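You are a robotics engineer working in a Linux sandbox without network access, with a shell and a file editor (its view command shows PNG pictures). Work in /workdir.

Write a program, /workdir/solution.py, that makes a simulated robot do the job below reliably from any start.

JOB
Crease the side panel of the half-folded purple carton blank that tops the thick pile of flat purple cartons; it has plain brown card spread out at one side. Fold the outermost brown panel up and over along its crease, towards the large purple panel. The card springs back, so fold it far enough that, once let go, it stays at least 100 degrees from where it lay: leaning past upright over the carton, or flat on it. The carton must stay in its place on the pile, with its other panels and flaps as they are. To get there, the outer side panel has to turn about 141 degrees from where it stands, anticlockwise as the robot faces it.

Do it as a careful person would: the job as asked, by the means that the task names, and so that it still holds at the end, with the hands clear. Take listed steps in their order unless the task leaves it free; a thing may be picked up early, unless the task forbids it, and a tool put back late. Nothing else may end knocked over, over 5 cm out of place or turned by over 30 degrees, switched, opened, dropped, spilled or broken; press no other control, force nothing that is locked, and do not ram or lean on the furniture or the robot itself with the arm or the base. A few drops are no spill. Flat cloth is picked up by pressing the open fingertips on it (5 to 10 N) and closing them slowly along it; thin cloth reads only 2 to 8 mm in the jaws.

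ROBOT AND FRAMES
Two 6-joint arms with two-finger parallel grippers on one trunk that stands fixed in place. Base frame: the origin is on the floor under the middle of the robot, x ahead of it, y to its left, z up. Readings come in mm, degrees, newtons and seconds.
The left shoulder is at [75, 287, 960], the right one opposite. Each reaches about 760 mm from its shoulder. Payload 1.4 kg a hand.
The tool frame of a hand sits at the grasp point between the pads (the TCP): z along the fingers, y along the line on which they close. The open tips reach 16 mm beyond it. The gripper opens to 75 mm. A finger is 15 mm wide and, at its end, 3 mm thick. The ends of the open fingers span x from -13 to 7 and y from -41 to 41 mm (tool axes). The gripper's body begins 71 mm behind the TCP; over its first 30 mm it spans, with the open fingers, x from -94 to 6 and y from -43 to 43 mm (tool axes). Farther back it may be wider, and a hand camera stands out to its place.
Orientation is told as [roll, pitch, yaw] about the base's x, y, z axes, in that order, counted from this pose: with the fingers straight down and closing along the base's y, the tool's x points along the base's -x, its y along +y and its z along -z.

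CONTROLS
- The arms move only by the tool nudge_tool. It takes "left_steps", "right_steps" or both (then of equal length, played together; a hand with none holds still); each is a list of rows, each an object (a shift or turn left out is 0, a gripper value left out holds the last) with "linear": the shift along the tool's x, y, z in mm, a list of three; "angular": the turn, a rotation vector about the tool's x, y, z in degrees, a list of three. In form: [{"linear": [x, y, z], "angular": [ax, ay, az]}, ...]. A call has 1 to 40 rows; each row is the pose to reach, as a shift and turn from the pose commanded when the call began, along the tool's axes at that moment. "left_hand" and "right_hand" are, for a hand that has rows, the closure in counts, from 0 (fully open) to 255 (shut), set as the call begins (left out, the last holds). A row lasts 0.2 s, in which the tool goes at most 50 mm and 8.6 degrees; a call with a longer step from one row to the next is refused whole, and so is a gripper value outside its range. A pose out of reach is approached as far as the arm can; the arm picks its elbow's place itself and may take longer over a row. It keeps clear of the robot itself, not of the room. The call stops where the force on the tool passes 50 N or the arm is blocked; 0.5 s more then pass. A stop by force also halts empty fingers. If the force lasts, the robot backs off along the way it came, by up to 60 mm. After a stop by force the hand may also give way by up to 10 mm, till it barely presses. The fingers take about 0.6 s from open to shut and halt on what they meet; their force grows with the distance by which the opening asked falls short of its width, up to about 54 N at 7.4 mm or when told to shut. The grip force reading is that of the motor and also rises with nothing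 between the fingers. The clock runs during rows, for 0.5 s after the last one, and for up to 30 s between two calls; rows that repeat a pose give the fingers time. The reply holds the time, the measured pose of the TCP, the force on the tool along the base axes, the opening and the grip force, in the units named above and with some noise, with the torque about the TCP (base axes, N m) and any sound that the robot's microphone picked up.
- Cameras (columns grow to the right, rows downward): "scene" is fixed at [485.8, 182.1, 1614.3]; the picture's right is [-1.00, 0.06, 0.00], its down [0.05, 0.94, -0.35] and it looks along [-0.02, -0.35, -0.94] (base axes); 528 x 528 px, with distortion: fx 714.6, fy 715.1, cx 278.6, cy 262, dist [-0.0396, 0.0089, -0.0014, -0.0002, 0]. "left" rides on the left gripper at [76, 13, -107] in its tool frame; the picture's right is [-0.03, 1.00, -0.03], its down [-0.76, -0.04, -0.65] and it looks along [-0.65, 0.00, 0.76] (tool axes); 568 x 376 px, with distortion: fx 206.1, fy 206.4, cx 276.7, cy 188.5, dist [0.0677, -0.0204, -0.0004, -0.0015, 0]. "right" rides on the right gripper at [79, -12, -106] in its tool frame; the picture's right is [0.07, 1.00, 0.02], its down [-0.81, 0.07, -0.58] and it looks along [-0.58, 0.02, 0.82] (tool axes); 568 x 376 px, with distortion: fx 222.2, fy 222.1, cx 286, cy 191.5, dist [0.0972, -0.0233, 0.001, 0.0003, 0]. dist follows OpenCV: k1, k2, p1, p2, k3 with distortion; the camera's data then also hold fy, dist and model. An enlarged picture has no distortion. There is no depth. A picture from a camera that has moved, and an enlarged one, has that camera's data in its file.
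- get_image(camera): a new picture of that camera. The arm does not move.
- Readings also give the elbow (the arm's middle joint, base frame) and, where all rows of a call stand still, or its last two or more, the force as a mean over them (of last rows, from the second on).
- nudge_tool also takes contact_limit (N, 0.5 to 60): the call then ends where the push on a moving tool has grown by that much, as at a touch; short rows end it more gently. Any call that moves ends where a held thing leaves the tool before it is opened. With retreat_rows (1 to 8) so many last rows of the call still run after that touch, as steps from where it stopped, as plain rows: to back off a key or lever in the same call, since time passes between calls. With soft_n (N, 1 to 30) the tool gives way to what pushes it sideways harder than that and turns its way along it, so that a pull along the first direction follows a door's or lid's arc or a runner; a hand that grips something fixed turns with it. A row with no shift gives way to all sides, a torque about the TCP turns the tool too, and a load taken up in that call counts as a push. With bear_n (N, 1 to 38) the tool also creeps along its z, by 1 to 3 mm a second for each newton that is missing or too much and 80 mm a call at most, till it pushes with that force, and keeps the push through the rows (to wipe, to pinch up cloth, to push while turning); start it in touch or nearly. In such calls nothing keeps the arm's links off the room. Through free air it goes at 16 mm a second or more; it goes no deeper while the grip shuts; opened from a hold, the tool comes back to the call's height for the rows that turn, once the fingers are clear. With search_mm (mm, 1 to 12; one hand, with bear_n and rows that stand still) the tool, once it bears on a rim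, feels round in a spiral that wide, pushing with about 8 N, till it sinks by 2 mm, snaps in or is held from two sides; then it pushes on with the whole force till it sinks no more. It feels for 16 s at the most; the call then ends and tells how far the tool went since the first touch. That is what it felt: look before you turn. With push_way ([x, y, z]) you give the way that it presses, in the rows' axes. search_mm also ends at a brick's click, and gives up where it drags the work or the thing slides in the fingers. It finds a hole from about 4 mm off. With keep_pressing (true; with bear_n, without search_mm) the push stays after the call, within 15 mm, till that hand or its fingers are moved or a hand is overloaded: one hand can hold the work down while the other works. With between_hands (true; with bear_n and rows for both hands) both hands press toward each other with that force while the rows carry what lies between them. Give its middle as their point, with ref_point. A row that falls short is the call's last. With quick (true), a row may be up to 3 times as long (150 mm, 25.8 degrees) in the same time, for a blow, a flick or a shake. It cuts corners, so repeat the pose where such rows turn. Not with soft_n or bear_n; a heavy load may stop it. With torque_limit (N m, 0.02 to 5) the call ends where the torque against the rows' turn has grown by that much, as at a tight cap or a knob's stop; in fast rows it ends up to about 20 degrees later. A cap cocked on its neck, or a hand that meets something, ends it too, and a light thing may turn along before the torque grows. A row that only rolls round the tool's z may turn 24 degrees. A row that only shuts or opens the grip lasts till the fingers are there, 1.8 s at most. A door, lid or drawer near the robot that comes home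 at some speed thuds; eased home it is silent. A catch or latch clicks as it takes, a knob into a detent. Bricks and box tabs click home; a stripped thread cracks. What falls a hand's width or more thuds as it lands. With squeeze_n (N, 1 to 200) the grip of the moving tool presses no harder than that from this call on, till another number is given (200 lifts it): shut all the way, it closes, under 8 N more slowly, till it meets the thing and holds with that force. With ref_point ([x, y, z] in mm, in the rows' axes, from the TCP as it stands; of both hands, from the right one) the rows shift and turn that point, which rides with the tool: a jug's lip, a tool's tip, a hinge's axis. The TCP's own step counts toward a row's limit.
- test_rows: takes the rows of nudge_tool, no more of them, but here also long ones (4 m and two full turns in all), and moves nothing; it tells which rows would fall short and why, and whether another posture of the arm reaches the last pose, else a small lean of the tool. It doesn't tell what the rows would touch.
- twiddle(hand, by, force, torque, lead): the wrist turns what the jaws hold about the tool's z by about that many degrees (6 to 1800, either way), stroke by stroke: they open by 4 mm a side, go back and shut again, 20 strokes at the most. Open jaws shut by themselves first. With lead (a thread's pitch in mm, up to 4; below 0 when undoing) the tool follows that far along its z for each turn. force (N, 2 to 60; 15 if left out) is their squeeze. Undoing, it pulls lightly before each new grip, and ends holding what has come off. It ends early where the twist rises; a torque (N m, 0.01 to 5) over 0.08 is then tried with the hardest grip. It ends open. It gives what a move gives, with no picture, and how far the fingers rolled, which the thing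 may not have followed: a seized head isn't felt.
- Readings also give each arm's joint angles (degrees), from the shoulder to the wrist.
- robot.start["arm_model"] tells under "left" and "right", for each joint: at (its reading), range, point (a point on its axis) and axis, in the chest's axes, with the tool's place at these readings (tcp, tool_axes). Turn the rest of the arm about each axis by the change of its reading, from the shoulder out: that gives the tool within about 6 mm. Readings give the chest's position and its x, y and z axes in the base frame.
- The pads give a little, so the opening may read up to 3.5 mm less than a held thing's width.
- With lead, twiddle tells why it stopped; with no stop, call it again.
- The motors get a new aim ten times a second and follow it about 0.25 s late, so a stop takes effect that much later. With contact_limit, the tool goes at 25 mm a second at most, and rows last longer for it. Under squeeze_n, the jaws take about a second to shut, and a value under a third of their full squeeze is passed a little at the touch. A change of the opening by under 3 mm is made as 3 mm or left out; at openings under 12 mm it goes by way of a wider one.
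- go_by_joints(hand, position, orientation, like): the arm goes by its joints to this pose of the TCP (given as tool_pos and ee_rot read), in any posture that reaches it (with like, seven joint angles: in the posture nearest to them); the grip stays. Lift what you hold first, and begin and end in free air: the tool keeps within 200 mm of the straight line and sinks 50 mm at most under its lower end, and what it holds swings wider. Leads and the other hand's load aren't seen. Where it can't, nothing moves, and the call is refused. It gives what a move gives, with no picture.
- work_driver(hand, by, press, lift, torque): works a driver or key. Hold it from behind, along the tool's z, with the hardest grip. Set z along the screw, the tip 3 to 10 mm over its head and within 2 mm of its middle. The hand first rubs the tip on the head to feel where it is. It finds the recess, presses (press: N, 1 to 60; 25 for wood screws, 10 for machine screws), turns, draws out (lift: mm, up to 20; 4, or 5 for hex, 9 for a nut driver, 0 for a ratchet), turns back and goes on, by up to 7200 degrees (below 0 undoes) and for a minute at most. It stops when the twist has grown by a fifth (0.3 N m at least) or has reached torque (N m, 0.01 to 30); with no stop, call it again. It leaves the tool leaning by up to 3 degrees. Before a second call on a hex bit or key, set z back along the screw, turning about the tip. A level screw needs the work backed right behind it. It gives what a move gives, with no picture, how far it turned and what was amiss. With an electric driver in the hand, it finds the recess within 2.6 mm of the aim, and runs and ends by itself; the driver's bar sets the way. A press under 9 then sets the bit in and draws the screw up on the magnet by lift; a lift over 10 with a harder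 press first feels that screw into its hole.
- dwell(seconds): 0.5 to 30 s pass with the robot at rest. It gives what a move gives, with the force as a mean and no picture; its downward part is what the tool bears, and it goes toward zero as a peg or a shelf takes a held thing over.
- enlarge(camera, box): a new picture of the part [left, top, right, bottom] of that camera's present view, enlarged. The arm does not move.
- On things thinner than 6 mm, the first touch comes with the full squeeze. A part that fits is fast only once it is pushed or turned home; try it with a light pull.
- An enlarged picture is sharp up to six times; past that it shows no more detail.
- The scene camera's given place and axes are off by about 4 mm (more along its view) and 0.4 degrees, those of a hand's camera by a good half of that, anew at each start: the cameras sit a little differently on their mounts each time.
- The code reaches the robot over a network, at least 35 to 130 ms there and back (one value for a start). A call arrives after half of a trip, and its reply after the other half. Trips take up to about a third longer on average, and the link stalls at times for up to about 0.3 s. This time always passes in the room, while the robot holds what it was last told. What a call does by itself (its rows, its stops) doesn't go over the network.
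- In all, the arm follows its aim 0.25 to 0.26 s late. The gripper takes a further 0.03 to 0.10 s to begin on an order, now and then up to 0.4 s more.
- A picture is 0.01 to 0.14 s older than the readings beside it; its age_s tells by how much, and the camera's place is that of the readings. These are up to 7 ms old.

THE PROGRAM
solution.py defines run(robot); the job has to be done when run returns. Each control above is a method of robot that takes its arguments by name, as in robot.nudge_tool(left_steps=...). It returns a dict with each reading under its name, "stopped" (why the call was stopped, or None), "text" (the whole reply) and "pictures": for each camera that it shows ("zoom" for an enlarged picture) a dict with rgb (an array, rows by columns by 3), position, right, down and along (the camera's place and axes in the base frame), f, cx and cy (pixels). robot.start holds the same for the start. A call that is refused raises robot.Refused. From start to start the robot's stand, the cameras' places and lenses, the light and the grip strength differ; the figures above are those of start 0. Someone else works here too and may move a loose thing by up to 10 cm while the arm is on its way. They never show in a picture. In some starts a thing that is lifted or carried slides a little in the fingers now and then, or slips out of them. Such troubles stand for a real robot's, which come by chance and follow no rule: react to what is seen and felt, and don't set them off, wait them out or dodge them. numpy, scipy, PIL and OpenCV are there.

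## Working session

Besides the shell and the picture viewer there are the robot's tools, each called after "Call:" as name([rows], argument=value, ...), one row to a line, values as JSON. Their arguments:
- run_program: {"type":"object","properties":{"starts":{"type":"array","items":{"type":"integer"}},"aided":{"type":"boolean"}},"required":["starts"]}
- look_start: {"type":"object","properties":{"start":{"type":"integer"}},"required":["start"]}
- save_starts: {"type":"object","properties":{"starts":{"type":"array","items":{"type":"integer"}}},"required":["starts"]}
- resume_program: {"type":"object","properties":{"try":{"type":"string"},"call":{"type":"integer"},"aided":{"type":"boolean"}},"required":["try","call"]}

Start 0 reads:
t: 0.0
left_tool_pos: [261.4, 82.5, 1026.7]
left_ee_rot: [0.1, -0.4, -0.2]
left_contact_force: [0.1, 0.4, -0.9]
left_moment: [0.03, 0.01, -0.03]
left_opening: 75.1
left_finger_force: 0.1
left_joint angles: [41.8, 13.1, 0.0, 79.2, 87.5, 90.4, 41.6]
left_elbow: [119.1, 247.1, 1217.1]
right_tool_pos: [302.5, -139.6, 988.2]
right_ee_rot: [0.3, -0.1, 0.1]
right_contact_force: [-0.1, -0.2, 0.3]
right_moment: [-0.01, 0.01, 0.0]
right_opening: 75.1
right_finger_force: 0.1
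right_joint angles: [29.1, 12.1, 0.0, 89.3, 78.4, 89.8, 29.0]
right_elbow: [125.8, -262.9, 1218.1]
chest position: [-0.0, -0.1, 960.1]
chest axes: [[1.0, 0.0, 0.0], [0.0, 1.0, 0.0], [0.0, 0.0, 1.0]]
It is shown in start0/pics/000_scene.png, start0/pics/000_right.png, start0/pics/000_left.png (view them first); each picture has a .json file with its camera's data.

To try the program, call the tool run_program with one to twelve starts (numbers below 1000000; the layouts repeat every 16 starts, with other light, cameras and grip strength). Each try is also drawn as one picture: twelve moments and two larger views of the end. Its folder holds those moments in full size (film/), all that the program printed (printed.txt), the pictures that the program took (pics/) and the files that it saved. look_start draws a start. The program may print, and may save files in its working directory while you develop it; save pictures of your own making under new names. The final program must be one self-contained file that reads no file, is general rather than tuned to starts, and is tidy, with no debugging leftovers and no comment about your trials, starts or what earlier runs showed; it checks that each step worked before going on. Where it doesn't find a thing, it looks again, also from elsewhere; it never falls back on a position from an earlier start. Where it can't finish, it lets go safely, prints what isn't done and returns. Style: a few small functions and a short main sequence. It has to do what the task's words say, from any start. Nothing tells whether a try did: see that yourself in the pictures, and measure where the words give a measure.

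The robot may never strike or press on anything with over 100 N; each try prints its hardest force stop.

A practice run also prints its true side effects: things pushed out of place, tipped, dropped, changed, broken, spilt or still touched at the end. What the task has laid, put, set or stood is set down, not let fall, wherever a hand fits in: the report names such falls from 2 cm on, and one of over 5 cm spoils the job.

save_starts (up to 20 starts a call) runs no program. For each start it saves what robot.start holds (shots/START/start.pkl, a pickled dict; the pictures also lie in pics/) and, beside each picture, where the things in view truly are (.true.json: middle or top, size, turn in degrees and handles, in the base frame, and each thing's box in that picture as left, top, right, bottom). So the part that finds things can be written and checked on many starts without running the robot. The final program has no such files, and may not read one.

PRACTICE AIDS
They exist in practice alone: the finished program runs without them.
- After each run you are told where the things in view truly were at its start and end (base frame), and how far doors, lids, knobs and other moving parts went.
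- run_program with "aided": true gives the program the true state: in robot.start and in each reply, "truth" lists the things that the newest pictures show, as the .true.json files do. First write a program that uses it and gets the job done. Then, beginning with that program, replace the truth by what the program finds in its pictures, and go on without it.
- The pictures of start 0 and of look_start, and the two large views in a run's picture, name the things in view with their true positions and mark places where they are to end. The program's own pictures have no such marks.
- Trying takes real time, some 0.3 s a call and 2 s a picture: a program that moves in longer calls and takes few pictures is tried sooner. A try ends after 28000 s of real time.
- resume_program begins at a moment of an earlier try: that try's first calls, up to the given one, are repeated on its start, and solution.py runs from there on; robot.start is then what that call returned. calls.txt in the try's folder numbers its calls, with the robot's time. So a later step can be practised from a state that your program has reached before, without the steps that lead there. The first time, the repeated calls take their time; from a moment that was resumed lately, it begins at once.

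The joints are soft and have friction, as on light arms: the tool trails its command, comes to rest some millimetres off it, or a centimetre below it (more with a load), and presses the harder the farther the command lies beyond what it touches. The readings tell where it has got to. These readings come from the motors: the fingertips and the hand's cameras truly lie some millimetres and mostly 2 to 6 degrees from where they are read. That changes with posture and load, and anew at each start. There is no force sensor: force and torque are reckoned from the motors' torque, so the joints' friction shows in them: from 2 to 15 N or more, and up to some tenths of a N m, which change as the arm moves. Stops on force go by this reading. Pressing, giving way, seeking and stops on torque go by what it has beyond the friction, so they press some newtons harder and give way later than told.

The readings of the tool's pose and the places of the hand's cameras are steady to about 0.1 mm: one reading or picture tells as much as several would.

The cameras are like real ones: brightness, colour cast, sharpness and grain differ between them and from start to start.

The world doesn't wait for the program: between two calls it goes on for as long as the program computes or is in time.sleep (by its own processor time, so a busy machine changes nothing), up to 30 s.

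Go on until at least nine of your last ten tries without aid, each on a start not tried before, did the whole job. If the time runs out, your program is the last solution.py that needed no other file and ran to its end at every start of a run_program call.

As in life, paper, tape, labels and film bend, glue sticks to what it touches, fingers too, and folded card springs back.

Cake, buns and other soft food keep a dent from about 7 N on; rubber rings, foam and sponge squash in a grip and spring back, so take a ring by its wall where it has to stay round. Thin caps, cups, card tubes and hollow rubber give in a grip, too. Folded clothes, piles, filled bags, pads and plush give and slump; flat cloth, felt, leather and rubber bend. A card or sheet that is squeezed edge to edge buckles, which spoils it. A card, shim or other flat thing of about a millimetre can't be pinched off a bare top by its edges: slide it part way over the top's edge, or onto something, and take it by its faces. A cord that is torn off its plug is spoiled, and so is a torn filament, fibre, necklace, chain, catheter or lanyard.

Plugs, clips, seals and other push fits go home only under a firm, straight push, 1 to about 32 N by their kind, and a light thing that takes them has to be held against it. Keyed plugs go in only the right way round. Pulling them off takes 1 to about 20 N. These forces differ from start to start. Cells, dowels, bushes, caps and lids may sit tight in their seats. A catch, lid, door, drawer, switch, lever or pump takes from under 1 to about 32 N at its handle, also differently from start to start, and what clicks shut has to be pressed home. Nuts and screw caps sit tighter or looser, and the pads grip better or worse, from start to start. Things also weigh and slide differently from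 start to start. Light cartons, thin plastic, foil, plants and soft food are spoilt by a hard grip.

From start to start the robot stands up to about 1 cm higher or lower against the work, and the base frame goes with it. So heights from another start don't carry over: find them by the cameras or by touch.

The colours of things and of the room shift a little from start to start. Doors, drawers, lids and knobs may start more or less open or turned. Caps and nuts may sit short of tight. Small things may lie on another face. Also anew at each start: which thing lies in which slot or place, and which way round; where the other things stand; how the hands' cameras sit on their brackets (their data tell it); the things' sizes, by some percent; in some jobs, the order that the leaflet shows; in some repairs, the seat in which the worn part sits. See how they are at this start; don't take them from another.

```bash
cd /workdir; ls -laR . | head -50; cat start0/pics/*.json; nproc; free -g; python3 -c "import cv2,scipy,numpy;print(cv2.__version__,scipy.__version__,numpy.__version__)"
```

```text
.:
total 16
drwxr-xr-x  4 agent agent 4096 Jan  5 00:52 .
drwxr-xr-x 22 root  root  4096 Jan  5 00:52 ..
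drwxr-xr-x  2 agent agent 4096 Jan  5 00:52 pics
drwxr-xr-x  3 agent agent 4096 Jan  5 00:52 start0

./pics:
total 8
drwxr-xr-x 2 agent agent 4096 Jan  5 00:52 .
drwxr-xr-x 4 agent agent 4096 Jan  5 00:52 ..

./start0:
total 12
drwxr-xr-x 3 agent agent 4096 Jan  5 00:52 .
drwxr-xr-x 4 agent agent 4096 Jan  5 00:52 ..
drwxr-xr-x 2 agent agent 4096 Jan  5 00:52 pics

./start0/pics:
total 980
drwxr-xr-x 2 agent agent   4096 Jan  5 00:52 .
drwxr-xr-x 3 agent agent   4096 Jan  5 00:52 ..
-rw-r--r-- 1 agent agent    274 Jan  1  1970 000_left.json
-rw-r--r-- 1 agent agent 273115 Jan  1  1970 000_left.png
-rw-r--r-- 1 agent agent    273 Jan  1  1970 000_right.json
-rw-r--r-- 1 agent agent 349396 Jan  1  1970 000_right.png
-rw-r--r-- 1 agent agent    276 Jan  1  1970 000_scene.json
-rw-r--r-- 1 agent agent 352473 Jan  1  1970 000_scene.png
{"position": [185.0, 95.7, 1132.5], "right": [0.0329, 0.999, 0.0301], "down": [0.7511, -0.0445, 0.6587], "along": [0.6594, 0.0009, -0.7518], "f": 206.1, "cx": 276.7, "cy": 188.5, "fy": 206.4, "dist": [0.0677, -0.0204, -0.0004, -0.0015, 0], "model": "radial", "age_s": 0.028}{"position": [224.8, -151.0, 1094.5], "right": [-0.0684, 0.9974, -0.0202], "down": [0.8139, 0.0675, 0.5771], "along": [0.577, 0.023, -0.8165], "f": 222.2, "cx": 286.0, "cy": 191.5, "fy": 222.1, "dist": [0.0972, -0.0233, 0.001, 0.0003, 0], "model": "radial", "age_s": 0.027}{"position": [485.8, 182.1, 1614.3], "right": [-0.9985, 0.0553, 0.0], "down": [0.0519, 0.9366, -0.3464], "along": [-0.0191, -0.3459, -0.9381], "f": 714.6, "cx": 278.6, "cy": 262.0, "fy": 715.1, "dist": [-0.0396, 0.0089, -0.0014, -0.0002, 0], "model": "radial", "age_s": 0.029}2
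               total        used        free      shared  buff/cache   available
Mem:               3           0           3           0           0           3
Swap:              0           0           0
4.12.0 1.16.1 2.3.5
```

View /workdir/start0/pics/000_scene.png

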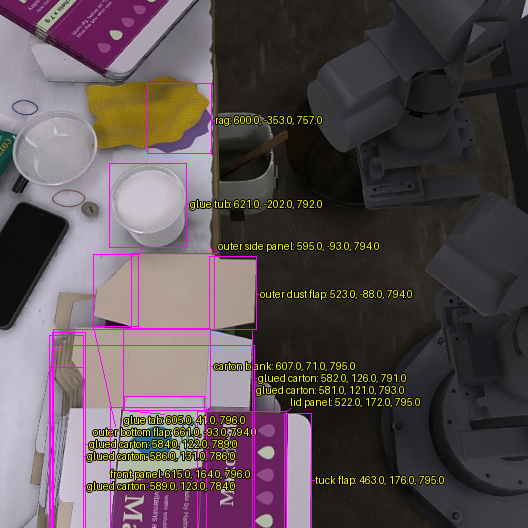

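View /workdir/start0/pics/000_right.png

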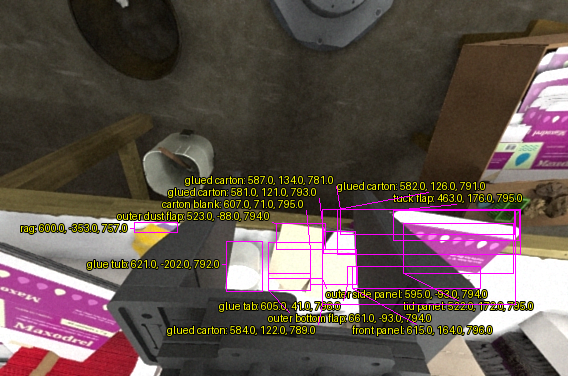

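View /workdir/start0/pics/000_left.png

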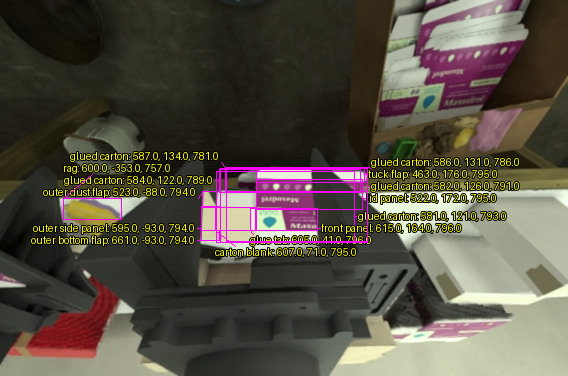

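Call:
save_starts(starts=[0,1,2,3,4,5,6,7,8,9,10,11,12,13,14,15,16,17,18,19])

```text
shots/0: start.pkl, pics/000_scene.true.json, pics/000_right.true.json, pics/000_left.true.json
shots/1: start.pkl, pics/000_scene.true.json, pics/000_right.true.json, pics/000_left.true.json
shots/2: start.pkl, pics/000_scene.true.json, pics/000_right.true.json, pics/000_left.true.json
shots/3: start.pkl, pics/000_scene.true.json, pics/000_right.true.json, pics/000_left.true.json
shots/4: start.pkl, pics/000_scene.true.json, pics/000_right.true.json, pics/000_left.true.json
shots/5: start.pkl, pics/000_scene.true.json, pics/000_right.true.json, pics/000_left.true.json
shots/6: start.pkl, pics/000_scene.true.json, pics/000_right.true.json, pics/000_left.true.json
shots/7: start.pkl, pics/000_scene.true.json, pics/000_right.true.json, pics/000_left.true.json
shots/8: start.pkl, pics/000_scene.true.json, pics/000_right.true.json, pics/000_left.true.json
shots/9: start.pkl, pics/000_scene.true.json, pics/000_right.true.json, pics/000_left.true.json
shots/10: start.pkl, pics/000_scene.true.json, pics/000_right.true.json, pics/000_left.true.json
shots/11: start.pkl, pics/000_scene.true.json, pics/000_right.true.json, pics/000_left.true.json
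shots/12: start.pkl, pics/000_scene.true.json, pics/000_right.true.json, pics/000_left.true.json
shots/13: start.pkl, pics/000_scene.true.json, pics/000_right.true.json, pics/000_left.true.json
shots/14: start.pkl, pics/000_scene.true.json, pics/000_right.true.json, pics/000_left.true.json
shots/15: start.pkl, pics/000_scene.true.json, pics/000_right.true.json, pics/000_left.true.json
shots/16: start.pkl, pics/000_scene.true.json, pics/000_right.true.json, pics/000_left.true.json
shots/17: start.pkl, pics/000_scene.true.json, pics/000_right.true.json, pics/000_left.true.json
shots/18: start.pkl, pics/000_scene.true.json, pics/000_right.true.json, pics/000_left.true.json
shots/19: start.pkl, pics/000_scene.true.json, pics/000_right.true.json, pics/000_left.true.json
```

Call:
look_start(start=1)

```text
t: 0.0
left_tool_pos: [301.8, 144.5, 1001.9]
left_ee_rot: [0.1, -0.3, -0.1]
left_contact_force: [-0.7, 0.5, 0.2]
left_moment: [0.0, 0.01, 0.02]
left_opening: 75.0
left_finger_force: 0.1
left_joint angles: [28.7, 11.6, 0.0, 86.7, 81.4, 90.3, 28.6]
left_elbow: [124.1, 265.0, 1219.1]
right_tool_pos: [263.9, -72.1, 1001.3]
right_ee_rot: [0.0, -0.4, 0.1]
right_contact_force: [-0.2, 0.1, 0.1]
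right_moment: [0.01, 0.0, -0.02]
right_opening: 75.0
right_finger_force: 0.0
right_joint angles: [42.7, 14.2, 0.0, 83.6, 81.9, 90.3, 42.6]
right_elbow: [121.9, -242.3, 1216.0]
chest position: [0.3, -0.1, 959.9]
chest axes: [[1.0, -0.0003, 0.0], [0.0003, 1.0, 0.0], [0.0, 0.0, 1.0]]
pictures: runs/002_start1/pics/000_scene.png, runs/002_start1/pics/000_right.png, runs/002_start1/pics/000_left.png
```

```bash
cd /workdir; ls shots/0 shots/0/pics; cat shots/0/pics/000_scene.true.json; echo; python3 -c "
import pickle
d=pickle.load(open('shots/0/start.pkl','rb'))
for k,v in d.items():
    if k!='pictures': print(k,':',v)
    else:
        for c,p in v.items(): print(c,{a:(b if a!='rgb' else b.shape) for a,b in p.items()})
"
python3 -c "
from PIL import Image
im=Image.new('RGB',(528*4,528*4))
for i in range(16):
    im.paste(Image.open(f'shots/{i}/pics/000_scene.png'),(528*(i%4),528*(i//4)))
im.save('pics/all_scene.png')
"
```

```text
shots/0:
pics
start.pkl

shots/0/pics:
000_left.json
000_left.png
000_left.true.json
000_right.json
000_right.png
000_right.true.json
000_scene.json
000_scene.png
000_scene.true.json
{"time_s": 0.0, "things": [{"name": "outer side panel", "centre": [595.0, -93.0, 794.0], "handles": [[592.0, -134.0, 794.0]], "moves": "turns", "axis": [-1.0, 0.08, 0.0], "pivot": [552.0, -43.0, 796.0], "now": -0.5, "shut_open": [0.0, 180.0], "box": [131, 253, 214, 329]}, {"name": "outer dust flap", "centre": [523.0, -88.0, 794.0], "moves": "turns", "axis": [0.08, 1.0, 0.01], "pivot": [577.0, 284.0, 798.0], "now": -0.0, "shut_open": [0.0, 90.0], "box": [209, 256, 256, 329]}, {"name": "tuck flap", "centre": [463.0, 176.0, 795.0], "handles": [[455.0, 177.0, 795.0]], "moves": "turns", "axis": [-0.08, -1.0, 0.0], "pivot": [485.0, 292.0, 795.0], "now": -0.0, "shut_open":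 [0.0, 90.0], "box": [284, 413, 311, 544]}, {"name": "lid panel", "centre": [522.0, 172.0, 795.0], "moves": "turns", "axis": [-0.08, -1.0, 0.0], "pivot": [577.0, 284.0, 796.0], "now": 0.4, "shut_open": [0.0, -90.0], "box": [197, 411, 286, 544]}, {"name": "glue tub", "centre": [621.0, -202.0, 792.0], "size": [88.0, 86.0, 70.0], "yaw": -45.0, "tilt": 0, "foot_top_z": [757.0, 827.0], "box": [109, 163, 186, 247]}, {"name": "glue tab", "centre": [605.0, 41.0, 796.0], "moves": "turns", "axis": [1.0, -0.08, 0.0], "pivot": [559.0, 51.0, 796.0], "now": -0.0, "shut_open": [0.0, 90.0], "box": [124, 396, 204, 410]}, {"name": "outer bottom flap", "centre": [661.0, -93.0, 794.0], "moves": "turns", "axis": [-0.08, -1.0, -0.01], "pivot": [670.0, 277.0, 798.0], "now": -0.0, "shut_open": [0.0, 90.0], "box": [93, 254, 138, 326]}, {"name": "carton blank", "centre": [607.0, 71.0, 795.0], "size": [234.0, 93.0, 1.0], "yaw": -94.0, "tilt": 0, "foot_top_z": [795.0, 795.0], "box": [123, 328, 210, 410]}, {"name": "glued carton", "centre": [581.0, 121.0, 793.0], "size": [328.0, 271.0, 2.0], "yaw": -94.0, "tilt": 0, "foot_top_z": [792.0, 795.0], "box": [53, 329, 252, 540]}, {"name": "front panel", "centre": [615.0, 164.0, 796.0], "handles": [[606.0, 52.0, 796.0]], "moves": "turns", "axis": [1.0, -0.08, 0.0], "pivot": [577.0, 284.0, 795.0], "now": 180.0, "shut_open": [180.0, 0.0], "box": [110, 407, 206, 543]}, {"name": "glued carton", "centre": [582.0, 126.0, 791.0], "size": [328.0, 271.0, 2.0], "yaw": -95.0, "tilt": 0, "foot_top_z": [790.0, 792.0], "box": [52, 345, 254, 543]}, {"name": "glued carton", "centre": [584.0, 122.0, 789.0], "size": [328.0, 271.0, 2.0], "yaw": -94.0, "tilt": 0, "foot_top_z": [787.0, 790.0], "box": [52, 332, 85, 542]}, {"name": "rag", "centre": [600.0, -353.0, 757.0], "corners":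 [[657.0, -376.0, 757.0], [635.0, -312.0, 757.0], [550.0, -332.0, 757.0], [567.0, -410.0, 757.0]], "top_z": 757.0, "own_corners": [[550.0, -332.0, 757.0], [567.0, -410.0, 757.0], [657.0, -376.0, 757.0], [635.0, -312.0, 757.0]], "lies_open": 1.0, "box": [147, 83, 211, 153]}, {"name": "glued carton", "centre": [586.0, 131.0, 786.0], "size": [328.0, 271.0, 2.0], "yaw": -95.0, "tilt": 0, "foot_top_z": [785.0, 787.0], "box": [50, 367, 83, 543]}, {"name": "glued carton", "centre": [589.0, 123.0, 784.0], "size": [328.0, 271.0, 2.0], "yaw": -93.0, "tilt": 0, "foot_top_z": [782.0, 785.0], "box": [49, 335, 83, 542]}, {"name": "glued carton", "centre": [587.0, 134.0, 781.0], "size": [328.0, 271.0, 2.0], "yaw": -95.0, "tilt": 0, "foot_top_z": [780.0, 783.0]}]}
stopped : None
text : t: 0.0
left_tool_pos: [261.4, 82.5, 1026.7]
left_ee_rot: [0.1, -0.4, -0.2]
left_contact_force: [0.1, 0.4, -0.9]
left_moment: [0.03, 0.01, -0.03]
left_opening: 75.1
left_finger_force: 0.1
left_joint angles: [41.8, 13.1, 0.0, 79.2, 87.5, 90.4, 41.6]
left_elbow: [119.1, 247.1, 1217.1]
right_tool_pos: [302.5, -139.6, 988.2]
right_ee_rot: [0.3, -0.1, 0.1]
right_contact_force: [-0.1, -0.2, 0.3]
right_moment: [-0.01, 0.01, 0.0]
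right_opening: 75.1
right_finger_force: 0.1
right_joint angles: [29.1, 12.1, 0.0, 89.3, 78.4, 89.8, 29.0]
right_elbow: [125.8, -262.9, 1218.1]
chest position: [-0.0, -0.1, 960.1]
chest axes: [[1.0, 0.0, 0.0], [0.0, 1.0, 0.0], [0.0, 0.0, 1.0]]
t : 0.0
left_tool_pos : [261.4, 82.5, 1026.7]
left_ee_rot : [0.1, -0.4, -0.2]
left_contact_force : [0.1, 0.4, -0.9]
left_moment : [0.03, 0.01, -0.03]
left_opening : 75.1
left_finger_force : 0.1
left_joint angles : [41.8, 13.1, 0.0, 79.2, 87.5, 90.4, 41.6]
left_elbow : [119.1, 247.1, 1217.1]
right_tool_pos : [302.5, -139.6, 988.2]
right_ee_rot : [0.3, -0.1, 0.1]
right_contact_force : [-0.1, -0.2, 0.3]
right_moment : [-0.01, 0.01, 0.0]
right_opening : 75.1
right_finger_force : 0.1
right_joint angles : [29.1, 12.1, 0.0, 89.3, 78.4, 89.8, 29.0]
right_elbow : [125.8, -262.9, 1218.1]
chest position : [-0.0, -0.1, 960.1]
chest axes : [[1.0, 0.0, 0.0], [0.0, 1.0, 0.0], [0.0, 0.0, 1.0]]
scene {'position': array([ 485.8,  182.1, 1614.3]), 'right': array([-0.9985,  0.0553,  0.    ]), 'down': array([ 0.0519,  0.9366, -0.3464]), 'along': array([-0.0191, -0.3459, -0.9381]), 'f': 714.6, 'cx': 278.6, 'cy': 262.0, 'fy': 715.1, 'dist': array([-0.0396,  0.0089, -0.0014, -0.0002,  0.    ]), 'model': 'radial', 'age_s': 0.029, 'rgb': (528, 528, 3)}
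right {'position': array([ 224.8, -151. , 1094.5]), 'right': array([-0.0684,  0.9974, -0.0202]), 'down': array([0.8139, 0.0675, 0.5771]), 'along': array([ 0.577 ,  0.023 , -0.8165]), 'f': 222.2, 'cx': 286.0, 'cy': 191.5, 'fy': 222.1, 'dist': array([ 0.0972, -0.0233,  0.001 ,  0.0003,  0.    ]), 'model': 'radial', 'age_s': 0.027, 'rgb': (376, 568, 3)}
left {'position': array([ 185. ,   95.7, 1132.5]), 'right': array([0.0329, 0.999 , 0.0301]), 'down': array([ 0.7511, -0.0445,  0.6587]), 'along': array([ 0.6594,  0.0009, -0.7518]), 'f': 206.1, 'cx': 276.7, 'cy': 188.5, 'fy': 206.4, 'dist': array([ 0.0677, -0.0204, -0.0004, -0.0015,  0.    ]), 'model': 'radial', 'age_s': 0.028, 'rgb': (376, 568, 3)}
arm_model : {'left': {'at': [41.78, 13.09, 0.0, 79.18, 87.51, 90.39, 41.61], 'range': [[-148.0, 173.0], [-88.0, 118.0], [0.0, 0.0], [2.0, 175.0], [-88.0, 88.0], [2.0, 178.0], [-118.0, 118.0]], 'point': [[60.0, 300.0, -40.9], [74.9, 286.7, 0.0], [74.9, 286.7, 0.0], [119.5, 246.8, 257.1], [303.8, 82.1, 307.4], [333.5, 55.7, 233.6], [304.3, 82.1, 198.1]], 'axis': [[0.0, 0.0, -1.0], [0.6662, 0.7457, 0.0], [0.0, 0.0, 0.0], [0.6662, 0.7457, 0.0], [0.6662, 0.7457, 0.0], [0.7457, -0.6662, 0.0038], [-0.0074, -0.0025, 1.0]], 'slides': [False, False, False, False, False, False, False], 'tcp': [261.3, 82.5, 66.8], 'tool_axes': [[-1.0, 0.0028, -0.0074], [0.0028, 1.0, 0.0025], [0.0074, 0.0025, -1.0]]}, 'right': {'at': [29.14, 12.1, 0.0, 89.27, 78.39, 89.78, 29.04], 'range': [[-148.0, 173.0], [-88.0, 118.0], [0.0, 0.0], [2.0, 175.0], [-88.0, 88.0], [2.0, 178.0], [-118.0, 118.0]], 'point': [[60.0, -300.0, -40.9], [77.5, -290.2, 0.0], [77.5, -290.2, 0.0], [125.8, -263.3, 258.1], [345.9, -140.6, 268.6], [380.7, -121.2, 194.8], [346.3, -140.3, 159.3]], 'axis': [[0.0, 0.0, 1.0], [-0.4869, 0.8734, 0.0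], [0.0, 0.0, 0.0], [-0.4869, 0.8734, 0.0], [-0.4869, 0.8734, 0.0], [-0.8734, -0.4869, -0.0041], [0.0017, 0.0054, -1.0]], 'slides': [False, False, False, False, False, False, False], 'tcp': [302.5, -139.6, 28.3], 'tool_axes': [[-1.0, -0.0018, -0.0017], [-0.0018, 1.0, 0.0054], [0.0017, 0.0054, -1.0]]}}
```

View /workdir/pics/all_scene.png

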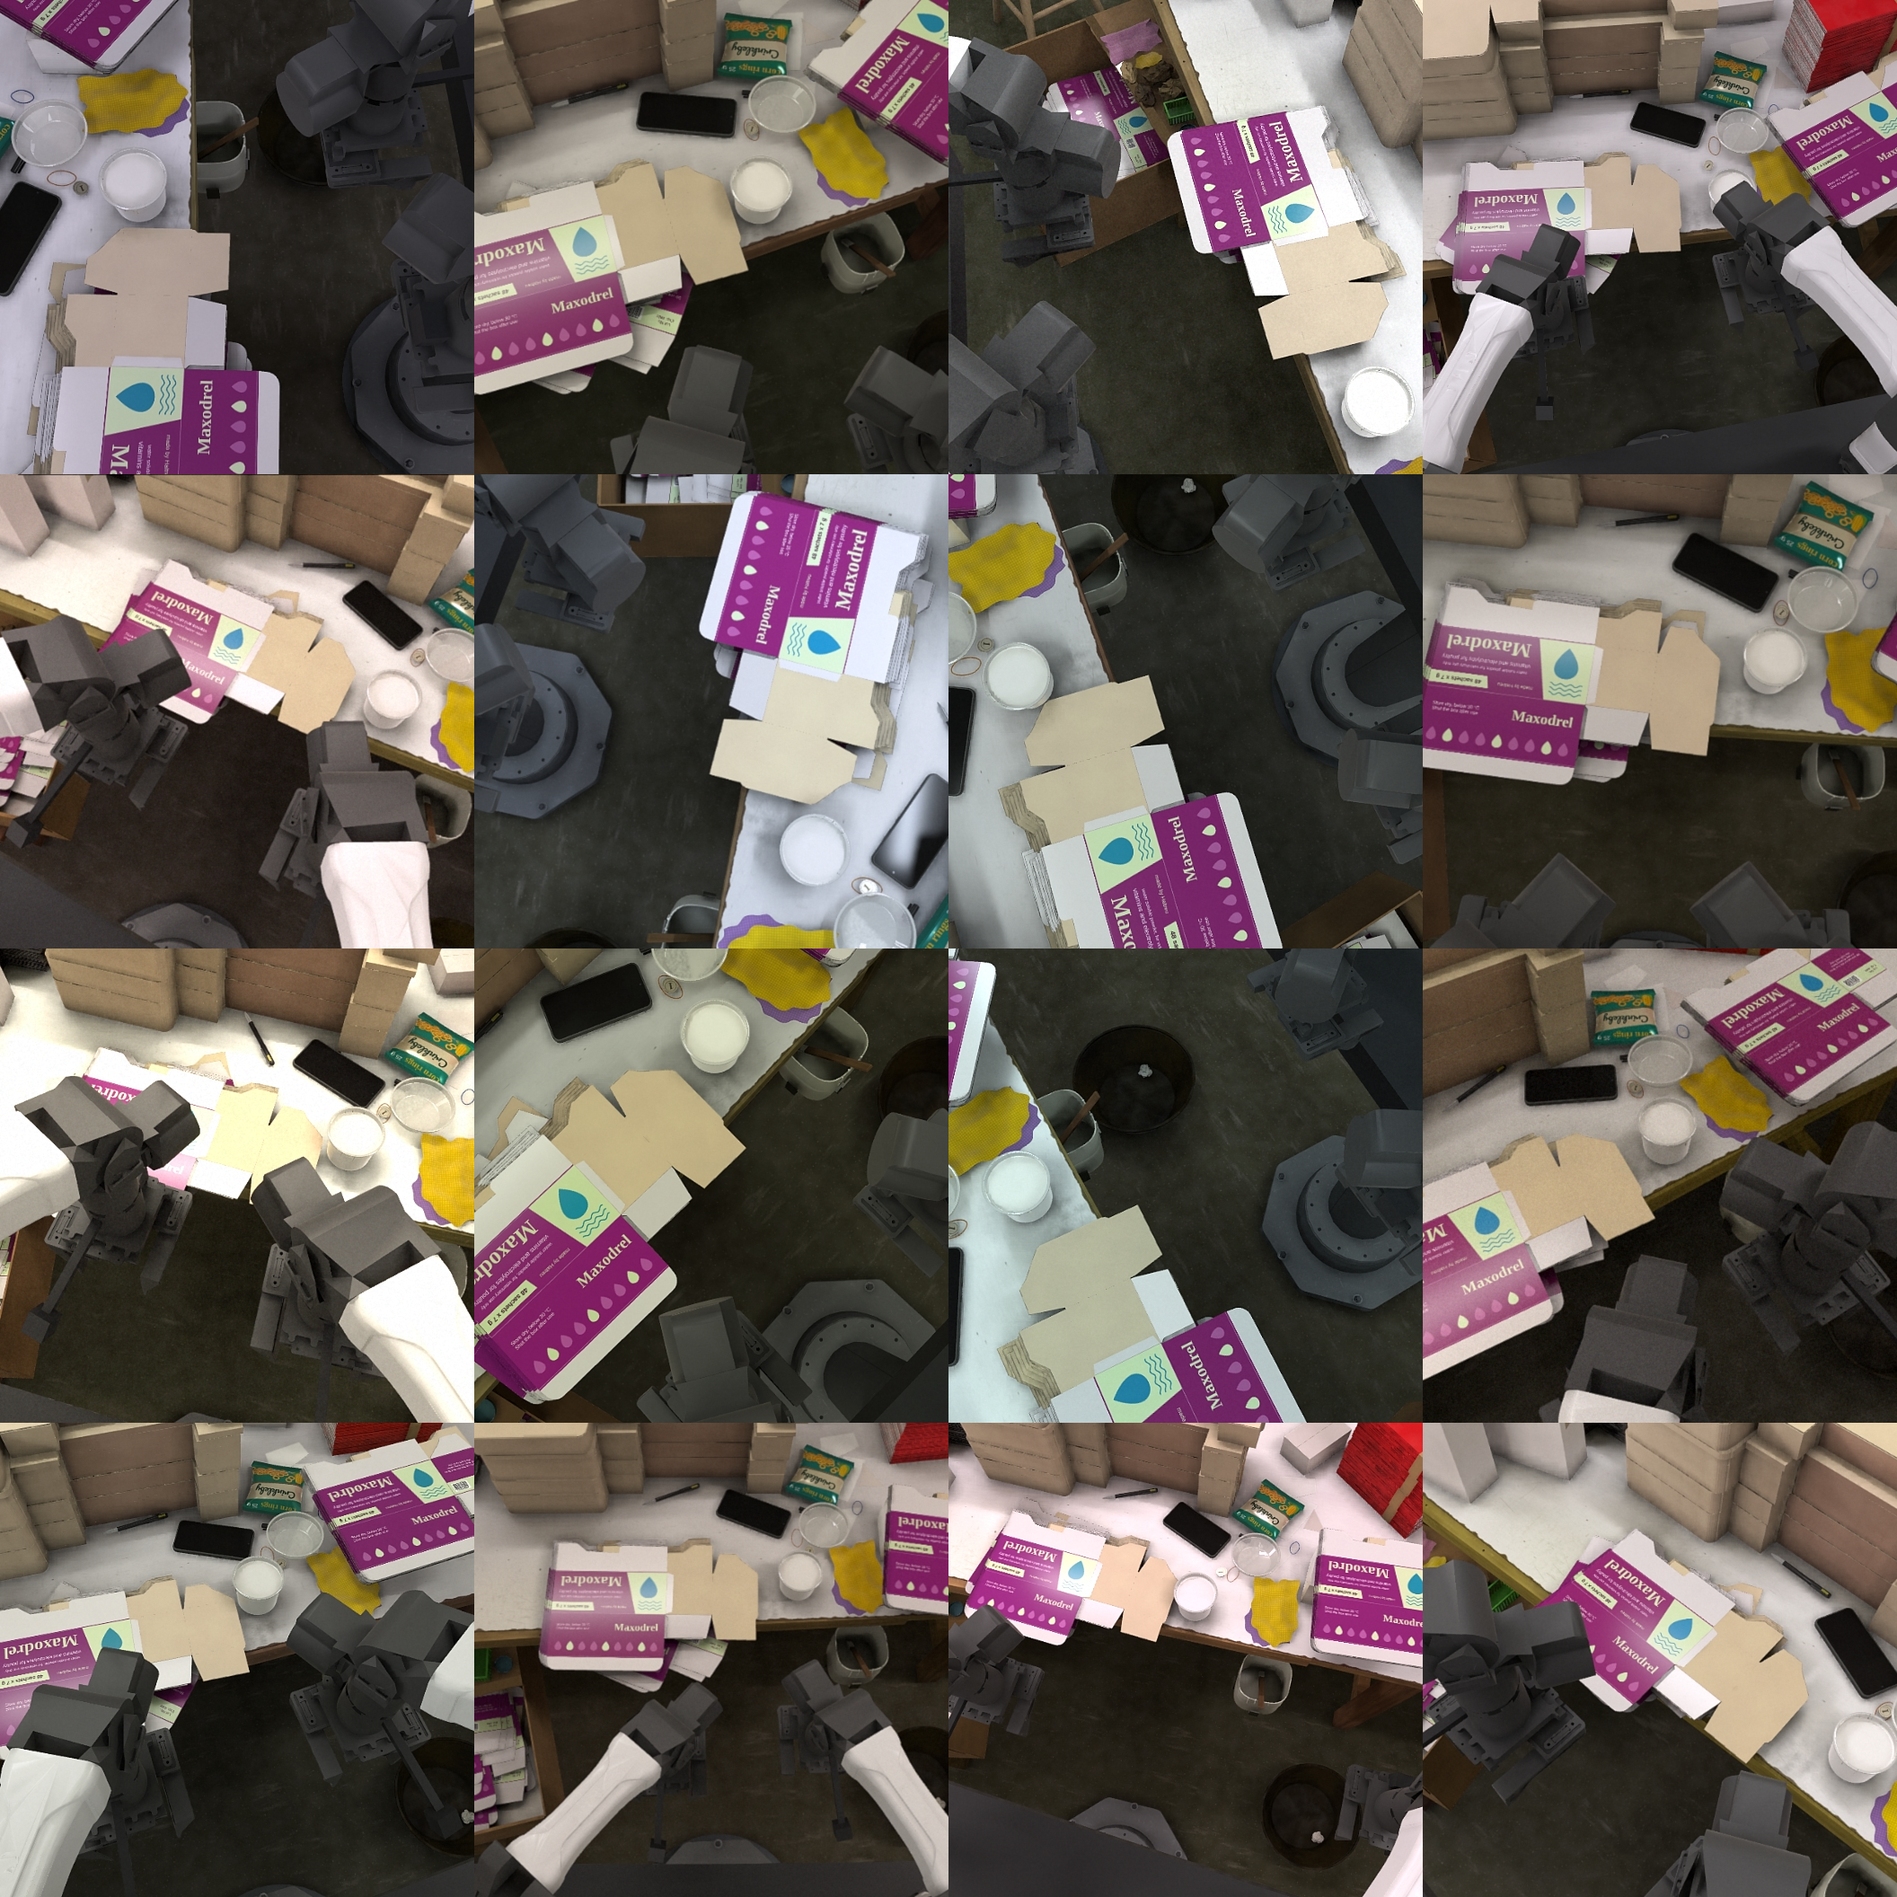

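```bash
cd /workdir; cat > tab.py <<'E'
import json,pickle,sys,numpy as np
def truth(i):
    T={}
    for c in ['scene','left','right']:
        for t in json.load(open(f'shots/{i}/pics/000_{c}.true.json'))['things']:
            T.setdefault(t['name'],t)
    return T
if __name__=='__main__':
  names=set()
  for i in range(20):
    T=truth(i); names|=set(T)
    d=pickle.load(open(f'shots/{i}/start.pkl','rb'))
    p=T['outer side panel'];b=T['carton blank'];g=T.get('glue tub',{})
    s=d['pictures']['scene']
    print(i,'panel',p['centre'],p['handles'],p['axis'],p['pivot'],p['now'],'blank',b['centre'],b['size'],b['yaw'],'tub',g.get('centre'),g.get('size'),g.get('foot_top_z'))
    print('     cam',s['position'],s['f'],s['rgb'].shape, s['model'], 'L',d['left_tool_pos'],'R',d['right_tool_pos'], d['pictures']['left']['rgb'].shape,d['pictures']['left']['f'],d['pictures']['right']['f'],d['pictures']['right']['model'])
  print(names)
E
python3 tab.py
```

```text
0 panel [595.0, -93.0, 794.0] [[592.0, -134.0, 794.0]] [-1.0, 0.08, 0.0] [552.0, -43.0, 796.0] -0.5 blank [607.0, 71.0, 795.0] [234.0, 93.0, 1.0] -94.0 tub [621.0, -202.0, 792.0] [88.0, 86.0, 70.0] [757.0, 827.0]
     cam [ 485.8  182.1 1614.3] 714.6 (528, 528, 3) radial L [261.4, 82.5, 1026.7] R [302.5, -139.6, 988.2] (376, 568, 3) 206.1 222.2 radial
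1 panel [700.0, 46.0, 807.0] [[702.0, 5.0, 807.0]] [-1.0, -0.04, 0.0] [652.0, 91.0, 809.0] -0.5 blank [694.0, 210.0, 808.0] [234.0, 93.0, 1.0] -88.0 tub None None None
     cam [ 336.6  130.1 1684.3] 707.5 (528, 528, 3) radial L [301.8, 144.5, 1001.9] R [263.9, -72.1, 1001.3] (376, 568, 3) 220.4 235.0 radial
2 panel [686.0, 52.0, 798.0] [[688.0, 11.0, 797.0]] [-1.0, -0.03, 0.0] [638.0, 97.0, 799.0] -0.5 blank [681.0, 216.0, 798.0] [234.0, 93.0, 1.0] -88.0 tub None None None
     cam [ 440.2 -213.8 1636.6] 679.7 (528, 528, 3) radial L [291.4, 164.7, 991.7] R [258.9, -86.8, 991.0] (376, 568, 3) 201.7 193.2 radial
3 panel [603.0, -71.0, 789.0] [[598.0, -112.0, 789.0]] [-0.99, 0.14, 0.0] [564.0, -18.0, 790.0] -0.5 blank [626.0, 91.0, 790.0] [234.0, 93.0, 1.0] -98.0 tub [596.0, -219.0, 786.0] [88.0, 86.0, 70.0] [751.0, 822.0]
     cam [  94.2   17.7 1918.7] 700.5 (528, 528, 3) radial L [304.5, 139.7, 982.7] R [285.7, -171.7, 1012.4] (376, 568, 3) 216.1 191.1 radial
4 panel [661.0, -26.0, 791.0] [[662.0, -67.0, 790.0]] [-1.0, -0.01, 0.0] [614.0, 20.0, 792.0] -0.5 blank [659.0, 138.0, 791.0] [234.0, 93.0, 1.0] -89.0 tub [686.0, -146.0, 788.0] [88.0, 86.0, 70.0] [753.0, 823.0]
     cam [ 241.2  -99.  1604.1] 567.4 (528, 528, 3) radial L [308.8, 122.1, 985.3] R [301.9, -141.5, 985.2] (376, 568, 3) 211.7 235.2 radial
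5 panel [626.0, 31.0, 804.0] [[628.0, -10.0, 803.0]] [-1.0, -0.04, 0.0] [578.0, 76.0, 805.0] -0.5 blank [619.0, 195.0, 804.0] [234.0, 93.0, 1.0] -87.0 tub None None None
     cam [ 552.6  -70.2 1649. ] 686.7 (528, 528, 3) radial L [306.2, 136.2, 997.8] R [264.5, -69.5, 1024.5] (376, 568, 3) 196.6 194.7 radial
6 panel [635.0, -97.0, 798.0] [[629.0, -138.0, 797.0]] [-0.99, 0.15, 0.0] [597.0, -44.0, 799.0] -0.5 blank [660.0, 65.0, 798.0] [234.0, 93.0, 1.0] -99.0 tub None None None
     cam [ 550.7   24.4 1648. ] 686.7 (528, 528, 3) radial L [308.9, 122.4, 992.0] R [293.3, -157.3, 991.6] (376, 568, 3) 210.2 199.0 radialTraceback (most recent call last):
  File "/workdir/tab.py", line 13, in <module>
    p=T['outer side panel'];b=T['carton blank'];g=T.get('glue tub',{})
                              ~^^^^^^^^^^^^^^^^
KeyError: 'carton blank'
```

```bash
cd /workdir; sed -i "s/b=T\['carton blank'\]/b=T.get('carton blank',dict(centre=0,size=0,yaw=0))/" tab.py; python3 tab.py | tail -28; cat shots/1/pics/000_scene.true.json | python3 -c "
import json,sys
for t in json.load(sys.stdin)['things']: print(t)"
```

```text
     cam [ 550.7   24.4 1648. ] 686.7 (528, 528, 3) radial L [308.9, 122.4, 992.0] R [293.3, -157.3, 991.6] (376, 568, 3) 210.2 199.0 radial
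7 panel [645.0, -20.0, 789.0] [[642.0, -61.0, 788.0]] [-1.0, 0.08, 0.0] [603.0, 30.0, 790.0] -0.5 blank 0 0 0 tub None None None
     cam [ 367.1   10.7 1664.3] 693.6 (528, 528, 3) radial L [243.7, 121.8, 1034.2] R [252.7, -102.1, 1023.1] (376, 568, 3) 227.7 220.0 radial
8 panel [607.0, 1.0, 799.0] [[605.0, -40.0, 799.0]] [-1.0, 0.03, 0.0] [562.0, 49.0, 800.0] -0.5 blank [612.0, 165.0, 800.0] [234.0, 93.0, 1.0] -92.0 tub None None None
     cam [ 173.   -24.5 1603.4] 624.4 (528, 528, 3) radial L [301.9, 145.1, 993.2] R [262.5, -76.2, 1014.1] (376, 568, 3) 223.8 212.5 radial
9 panel [613.0, -40.0, 804.0] [[613.0, -81.0, 804.0]] [-1.0, 0.01, 0.0] [567.0, 8.0, 805.0] -0.5 blank [614.0, 124.0, 805.0] [234.0, 93.0, 1.0] -90.0 tub None None None
     cam [ 439.2   62.4 1652.2] 700.5 (528, 528, 3) radial L [303.1, 138.4, 998.3] R [304.3, -140.6, 1002.2] (376, 568, 3) 200.3 203.3 radial
10 panel [650.0, -12.0, 805.0] [[649.0, -53.0, 805.0]] [-1.0, 0.03, 0.0] [605.0, 37.0, 806.0] -0.5 blank [655.0, 152.0, 806.0] [234.0, 93.0, 1.0] -92.0 tub None None None
     cam [ 621.9  215.8 1636.2] 707.5 (528, 528, 3) radial L [294.8, 150.3, 998.2] R [255.3, -93.8, 998.9] (376, 568, 3) 213.9 222.0 radial
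11 panel [682.0, -85.0, 797.0] [[679.0, -126.0, 797.0]] [-1.0, 0.06, 0.0] [638.0, -35.0, 798.0] -0.5 blank 0 0 0 tub None None None
     cam [ 231.    98.6 1621.4] 707.5 (528, 528, 3) radial L [266.3, 63.0, 991.9] R [305.8, -143.1, 994.8] (376, 568, 3) 234.3 241.3 radial
12 panel [648.0, -46.0, 797.0] [[643.0, -87.0, 797.0]] [-0.99, 0.11, 0.0] [607.0, 6.0, 798.0] -0.5 blank [666.0, 117.0, 798.0] [234.0, 93.0, 1.0] -96.0 tub None None None
     cam [ 207.6   58.8 1598.8] 589.4 (528, 528, 3) radial L [306.2, 129.3, 991.7] R [305.6, -130.3, 991.0] (376, 568, 3) 208.8 231.5 radial
13 panel [690.0, -31.0, 797.0] [[689.0, -72.0, 797.0]] [-1.0, 0.02, 0.0] [644.0, 17.0, 798.0] -0.5 blank 0 0 0 tub None None None
     cam [ 169.9   14.5 1988.9] 700.5 (528, 528, 3) radial L [259.4, 82.1, 991.2] R [302.5, -149.9, 994.2] (376, 568, 3) 229.3 187.9 radial
14 panel [652.0, 34.0, 799.0] [[652.0, -7.0, 799.0]] [-1.0, 0.0, 0.0] [605.0, 81.0, 801.0] -0.5 blank [652.0, 198.0, 800.0] [234.0, 93.0, 1.0] -90.0 tub None None None
     cam [ 235.  -170.1 1746.9] 529.1 (528, 528, 3) radial L [288.0, 163.8, 992.6] R [275.6, -440.8, 990.4] (376, 568, 3) 202.4 218.3 radial
15 panel [676.0, 31.0, 798.0] [[678.0, -10.0, 798.0]] [-1.0, -0.03, 0.0] [628.0, 77.0, 799.0] -0.5 blank [671.0, 195.0, 798.0] [234.0, 93.0, 1.0] -88.0 tub None None None
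     cam [ 273.7 -138.2 1627.8] 679.9 (528, 528, 3) radial L [302.0, 139.9, 1020.6] R [307.3, -126.6, 992.0] (376, 568, 3) 214.6 239.1 radial
16 panel [595.0, -93.0, 794.0] [[592.0, -134.0, 794.0]] [-1.0, 0.08, 0.0] [552.0, -43.0, 796.0] -0.5 blank [607.0, 71.0, 795.0] [234.0, 93.0, 1.0] -94.0 tub None None None
     cam [ 337.2   18.3 1633.7] 707.5 (528, 528, 3) radial L [309.7, 122.4, 988.3] R [282.3, -177.1, 1026.2] (376, 568, 3) 214.0 225.1 radial
17 panel [700.0, 46.0, 807.0] [[702.0, 6.0, 807.0]] [-1.0, -0.04, 0.0] [652.0, 92.0, 809.0] -0.5 blank 0 0 0 tub None None None
     cam [ 394.3   69.2 1699.8] 707.5 (528, 528, 3) radial L [285.4, 172.2, 1001.4] R [257.2, -89.0, 1001.9] (376, 568, 3) 218.4 213.2 radial
18 panel [686.0, 52.0, 798.0] [[688.0, 11.0, 797.0]] [-1.0, -0.03, 0.0] [638.0, 98.0, 799.0] -0.5 blank 0 0 0 tub None None None
     cam [ 532.9 -191.2 1643.7] 657.5 (528, 528, 3) radial L [292.1, 159.6, 1031.4] R [258.7, -83.4, 991.6] (376, 568, 3) 199.8 241.5 radial
19 panel [603.0, -71.0, 789.0] [[598.0, -111.0, 789.0]] [-0.99, 0.14, 0.0] [564.0, -18.0, 790.0] -0.5 blank [626.0, 92.0, 790.0] [234.0, 93.0, 1.0] -98.0 tub [596.0, -219.0, 786.0] [88.0, 86.0, 70.0] [751.0, 822.0]
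     cam [ 171.9   22.5 1942.6] 679.9 (528, 528, 3) radial L [304.4, 132.3, 982.9] R [294.9, -156.7, 982.9] (376, 568, 3) 217.2 188.1 radial
{'outer dust flap', 'lid panel', 'outer side panel', 'front panel', 'glue tub', 'carton blank', 'glue tab', 'outer bottom flap', 'glued carton', 'rag', 'tuck flap'}
{'name': 'outer side panel', 'centre': [700.0, 46.0, 807.0], 'handles': [[702.0, 5.0, 807.0]], 'moves': 'turns', 'axis': [-1.0, -0.04, 0.0], 'pivot': [652.0, 91.0, 809.0], 'now': -0.5, 'shut_open': [0.0, 180.0], 'box': [211, 205, 297, 283]}
{'name': 'tuck flap', 'centre': [538.0, 298.0, 808.0], 'handles': [[530.0, 298.0, 808.0]], 'moves': 'turns', 'axis': [0.04, -1.0, 0.0], 'pivot': [547.0, 416.0, 808.0], 'now': -0.0, 'shut_open': [0.0, 90.0], 'box': [-8, 368, 177, 440]}
{'name': 'lid panel', 'centre': [598.0, 301.0, 809.0], 'moves': 'turns', 'axis': [0.04, -1.0, 0.0], 'pivot': [639.0, 419.0, 809.0], 'now': 0.4, 'shut_open': [0.0, -90.0], 'box': [-16, 301, 176, 421]}
{'name': 'outer dust flap', 'centre': [629.0, 43.0, 807.0], 'moves': 'turns', 'axis': [-0.04, 1.0, 0.01], 'pivot': [639.0, 419.0, 811.0], 'now': -0.0, 'shut_open': [0.0, 90.0], 'box': [229, 264, 305, 317]}
{'name': 'glue tab', 'centre': [695.0, 181.0, 809.0], 'moves': 'turns', 'axis': [1.0, 0.04, 0.0], 'pivot': [648.0, 185.0, 809.0], 'now': -0.0, 'shut_open': [0.0, 90.0], 'box': [144, 240, 168, 301]}
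{'name': 'carton blank', 'centre': [694.0, 210.0, 808.0], 'size': [234.0, 93.0, 1.0], 'yaw': -88.0, 'tilt': 0, 'foot_top_z': [808.0, 808.0], 'box': [143, 222, 228, 302]}
{'name': 'glued carton', 'centre': [643.0, 256.0, 773.0], 'size': [328.0, 271.0, 2.0], 'yaw': -121.0, 'tilt': 0, 'foot_top_z': [772.0, 775.0], 'box': [33, 202, 245, 437]}
{'name': 'glued carton', 'centre': [643.0, 266.0, 771.0], 'size': [328.0, 271.0, 2.0], 'yaw': -125.0, 'tilt': 0, 'foot_top_z': [770.0, 772.0], 'box': [32, 199, 198, 439]}
```

```bash
cd /workdir; python3 -c "
from PIL import Image
im=Image.new('RGB',(568*3,376*4))
for i in range(6):
    im.paste(Image.open(f'shots/{i}/pics/000_left.png'),(568*(i%3),376*(i//3*2)))
    im.paste(Image.open(f'shots/{i}/pics/000_right.png'),(568*(i%3),376*(i//3*2+1)))
im.save('pics/all_hand.png')
Image.open('shots/5/pics/000_scene.png').crop((200,0,528,480)).resize((984,1440),Image.LANCZOS).save('pics/a.png')
"
```

```text
(no output)
```

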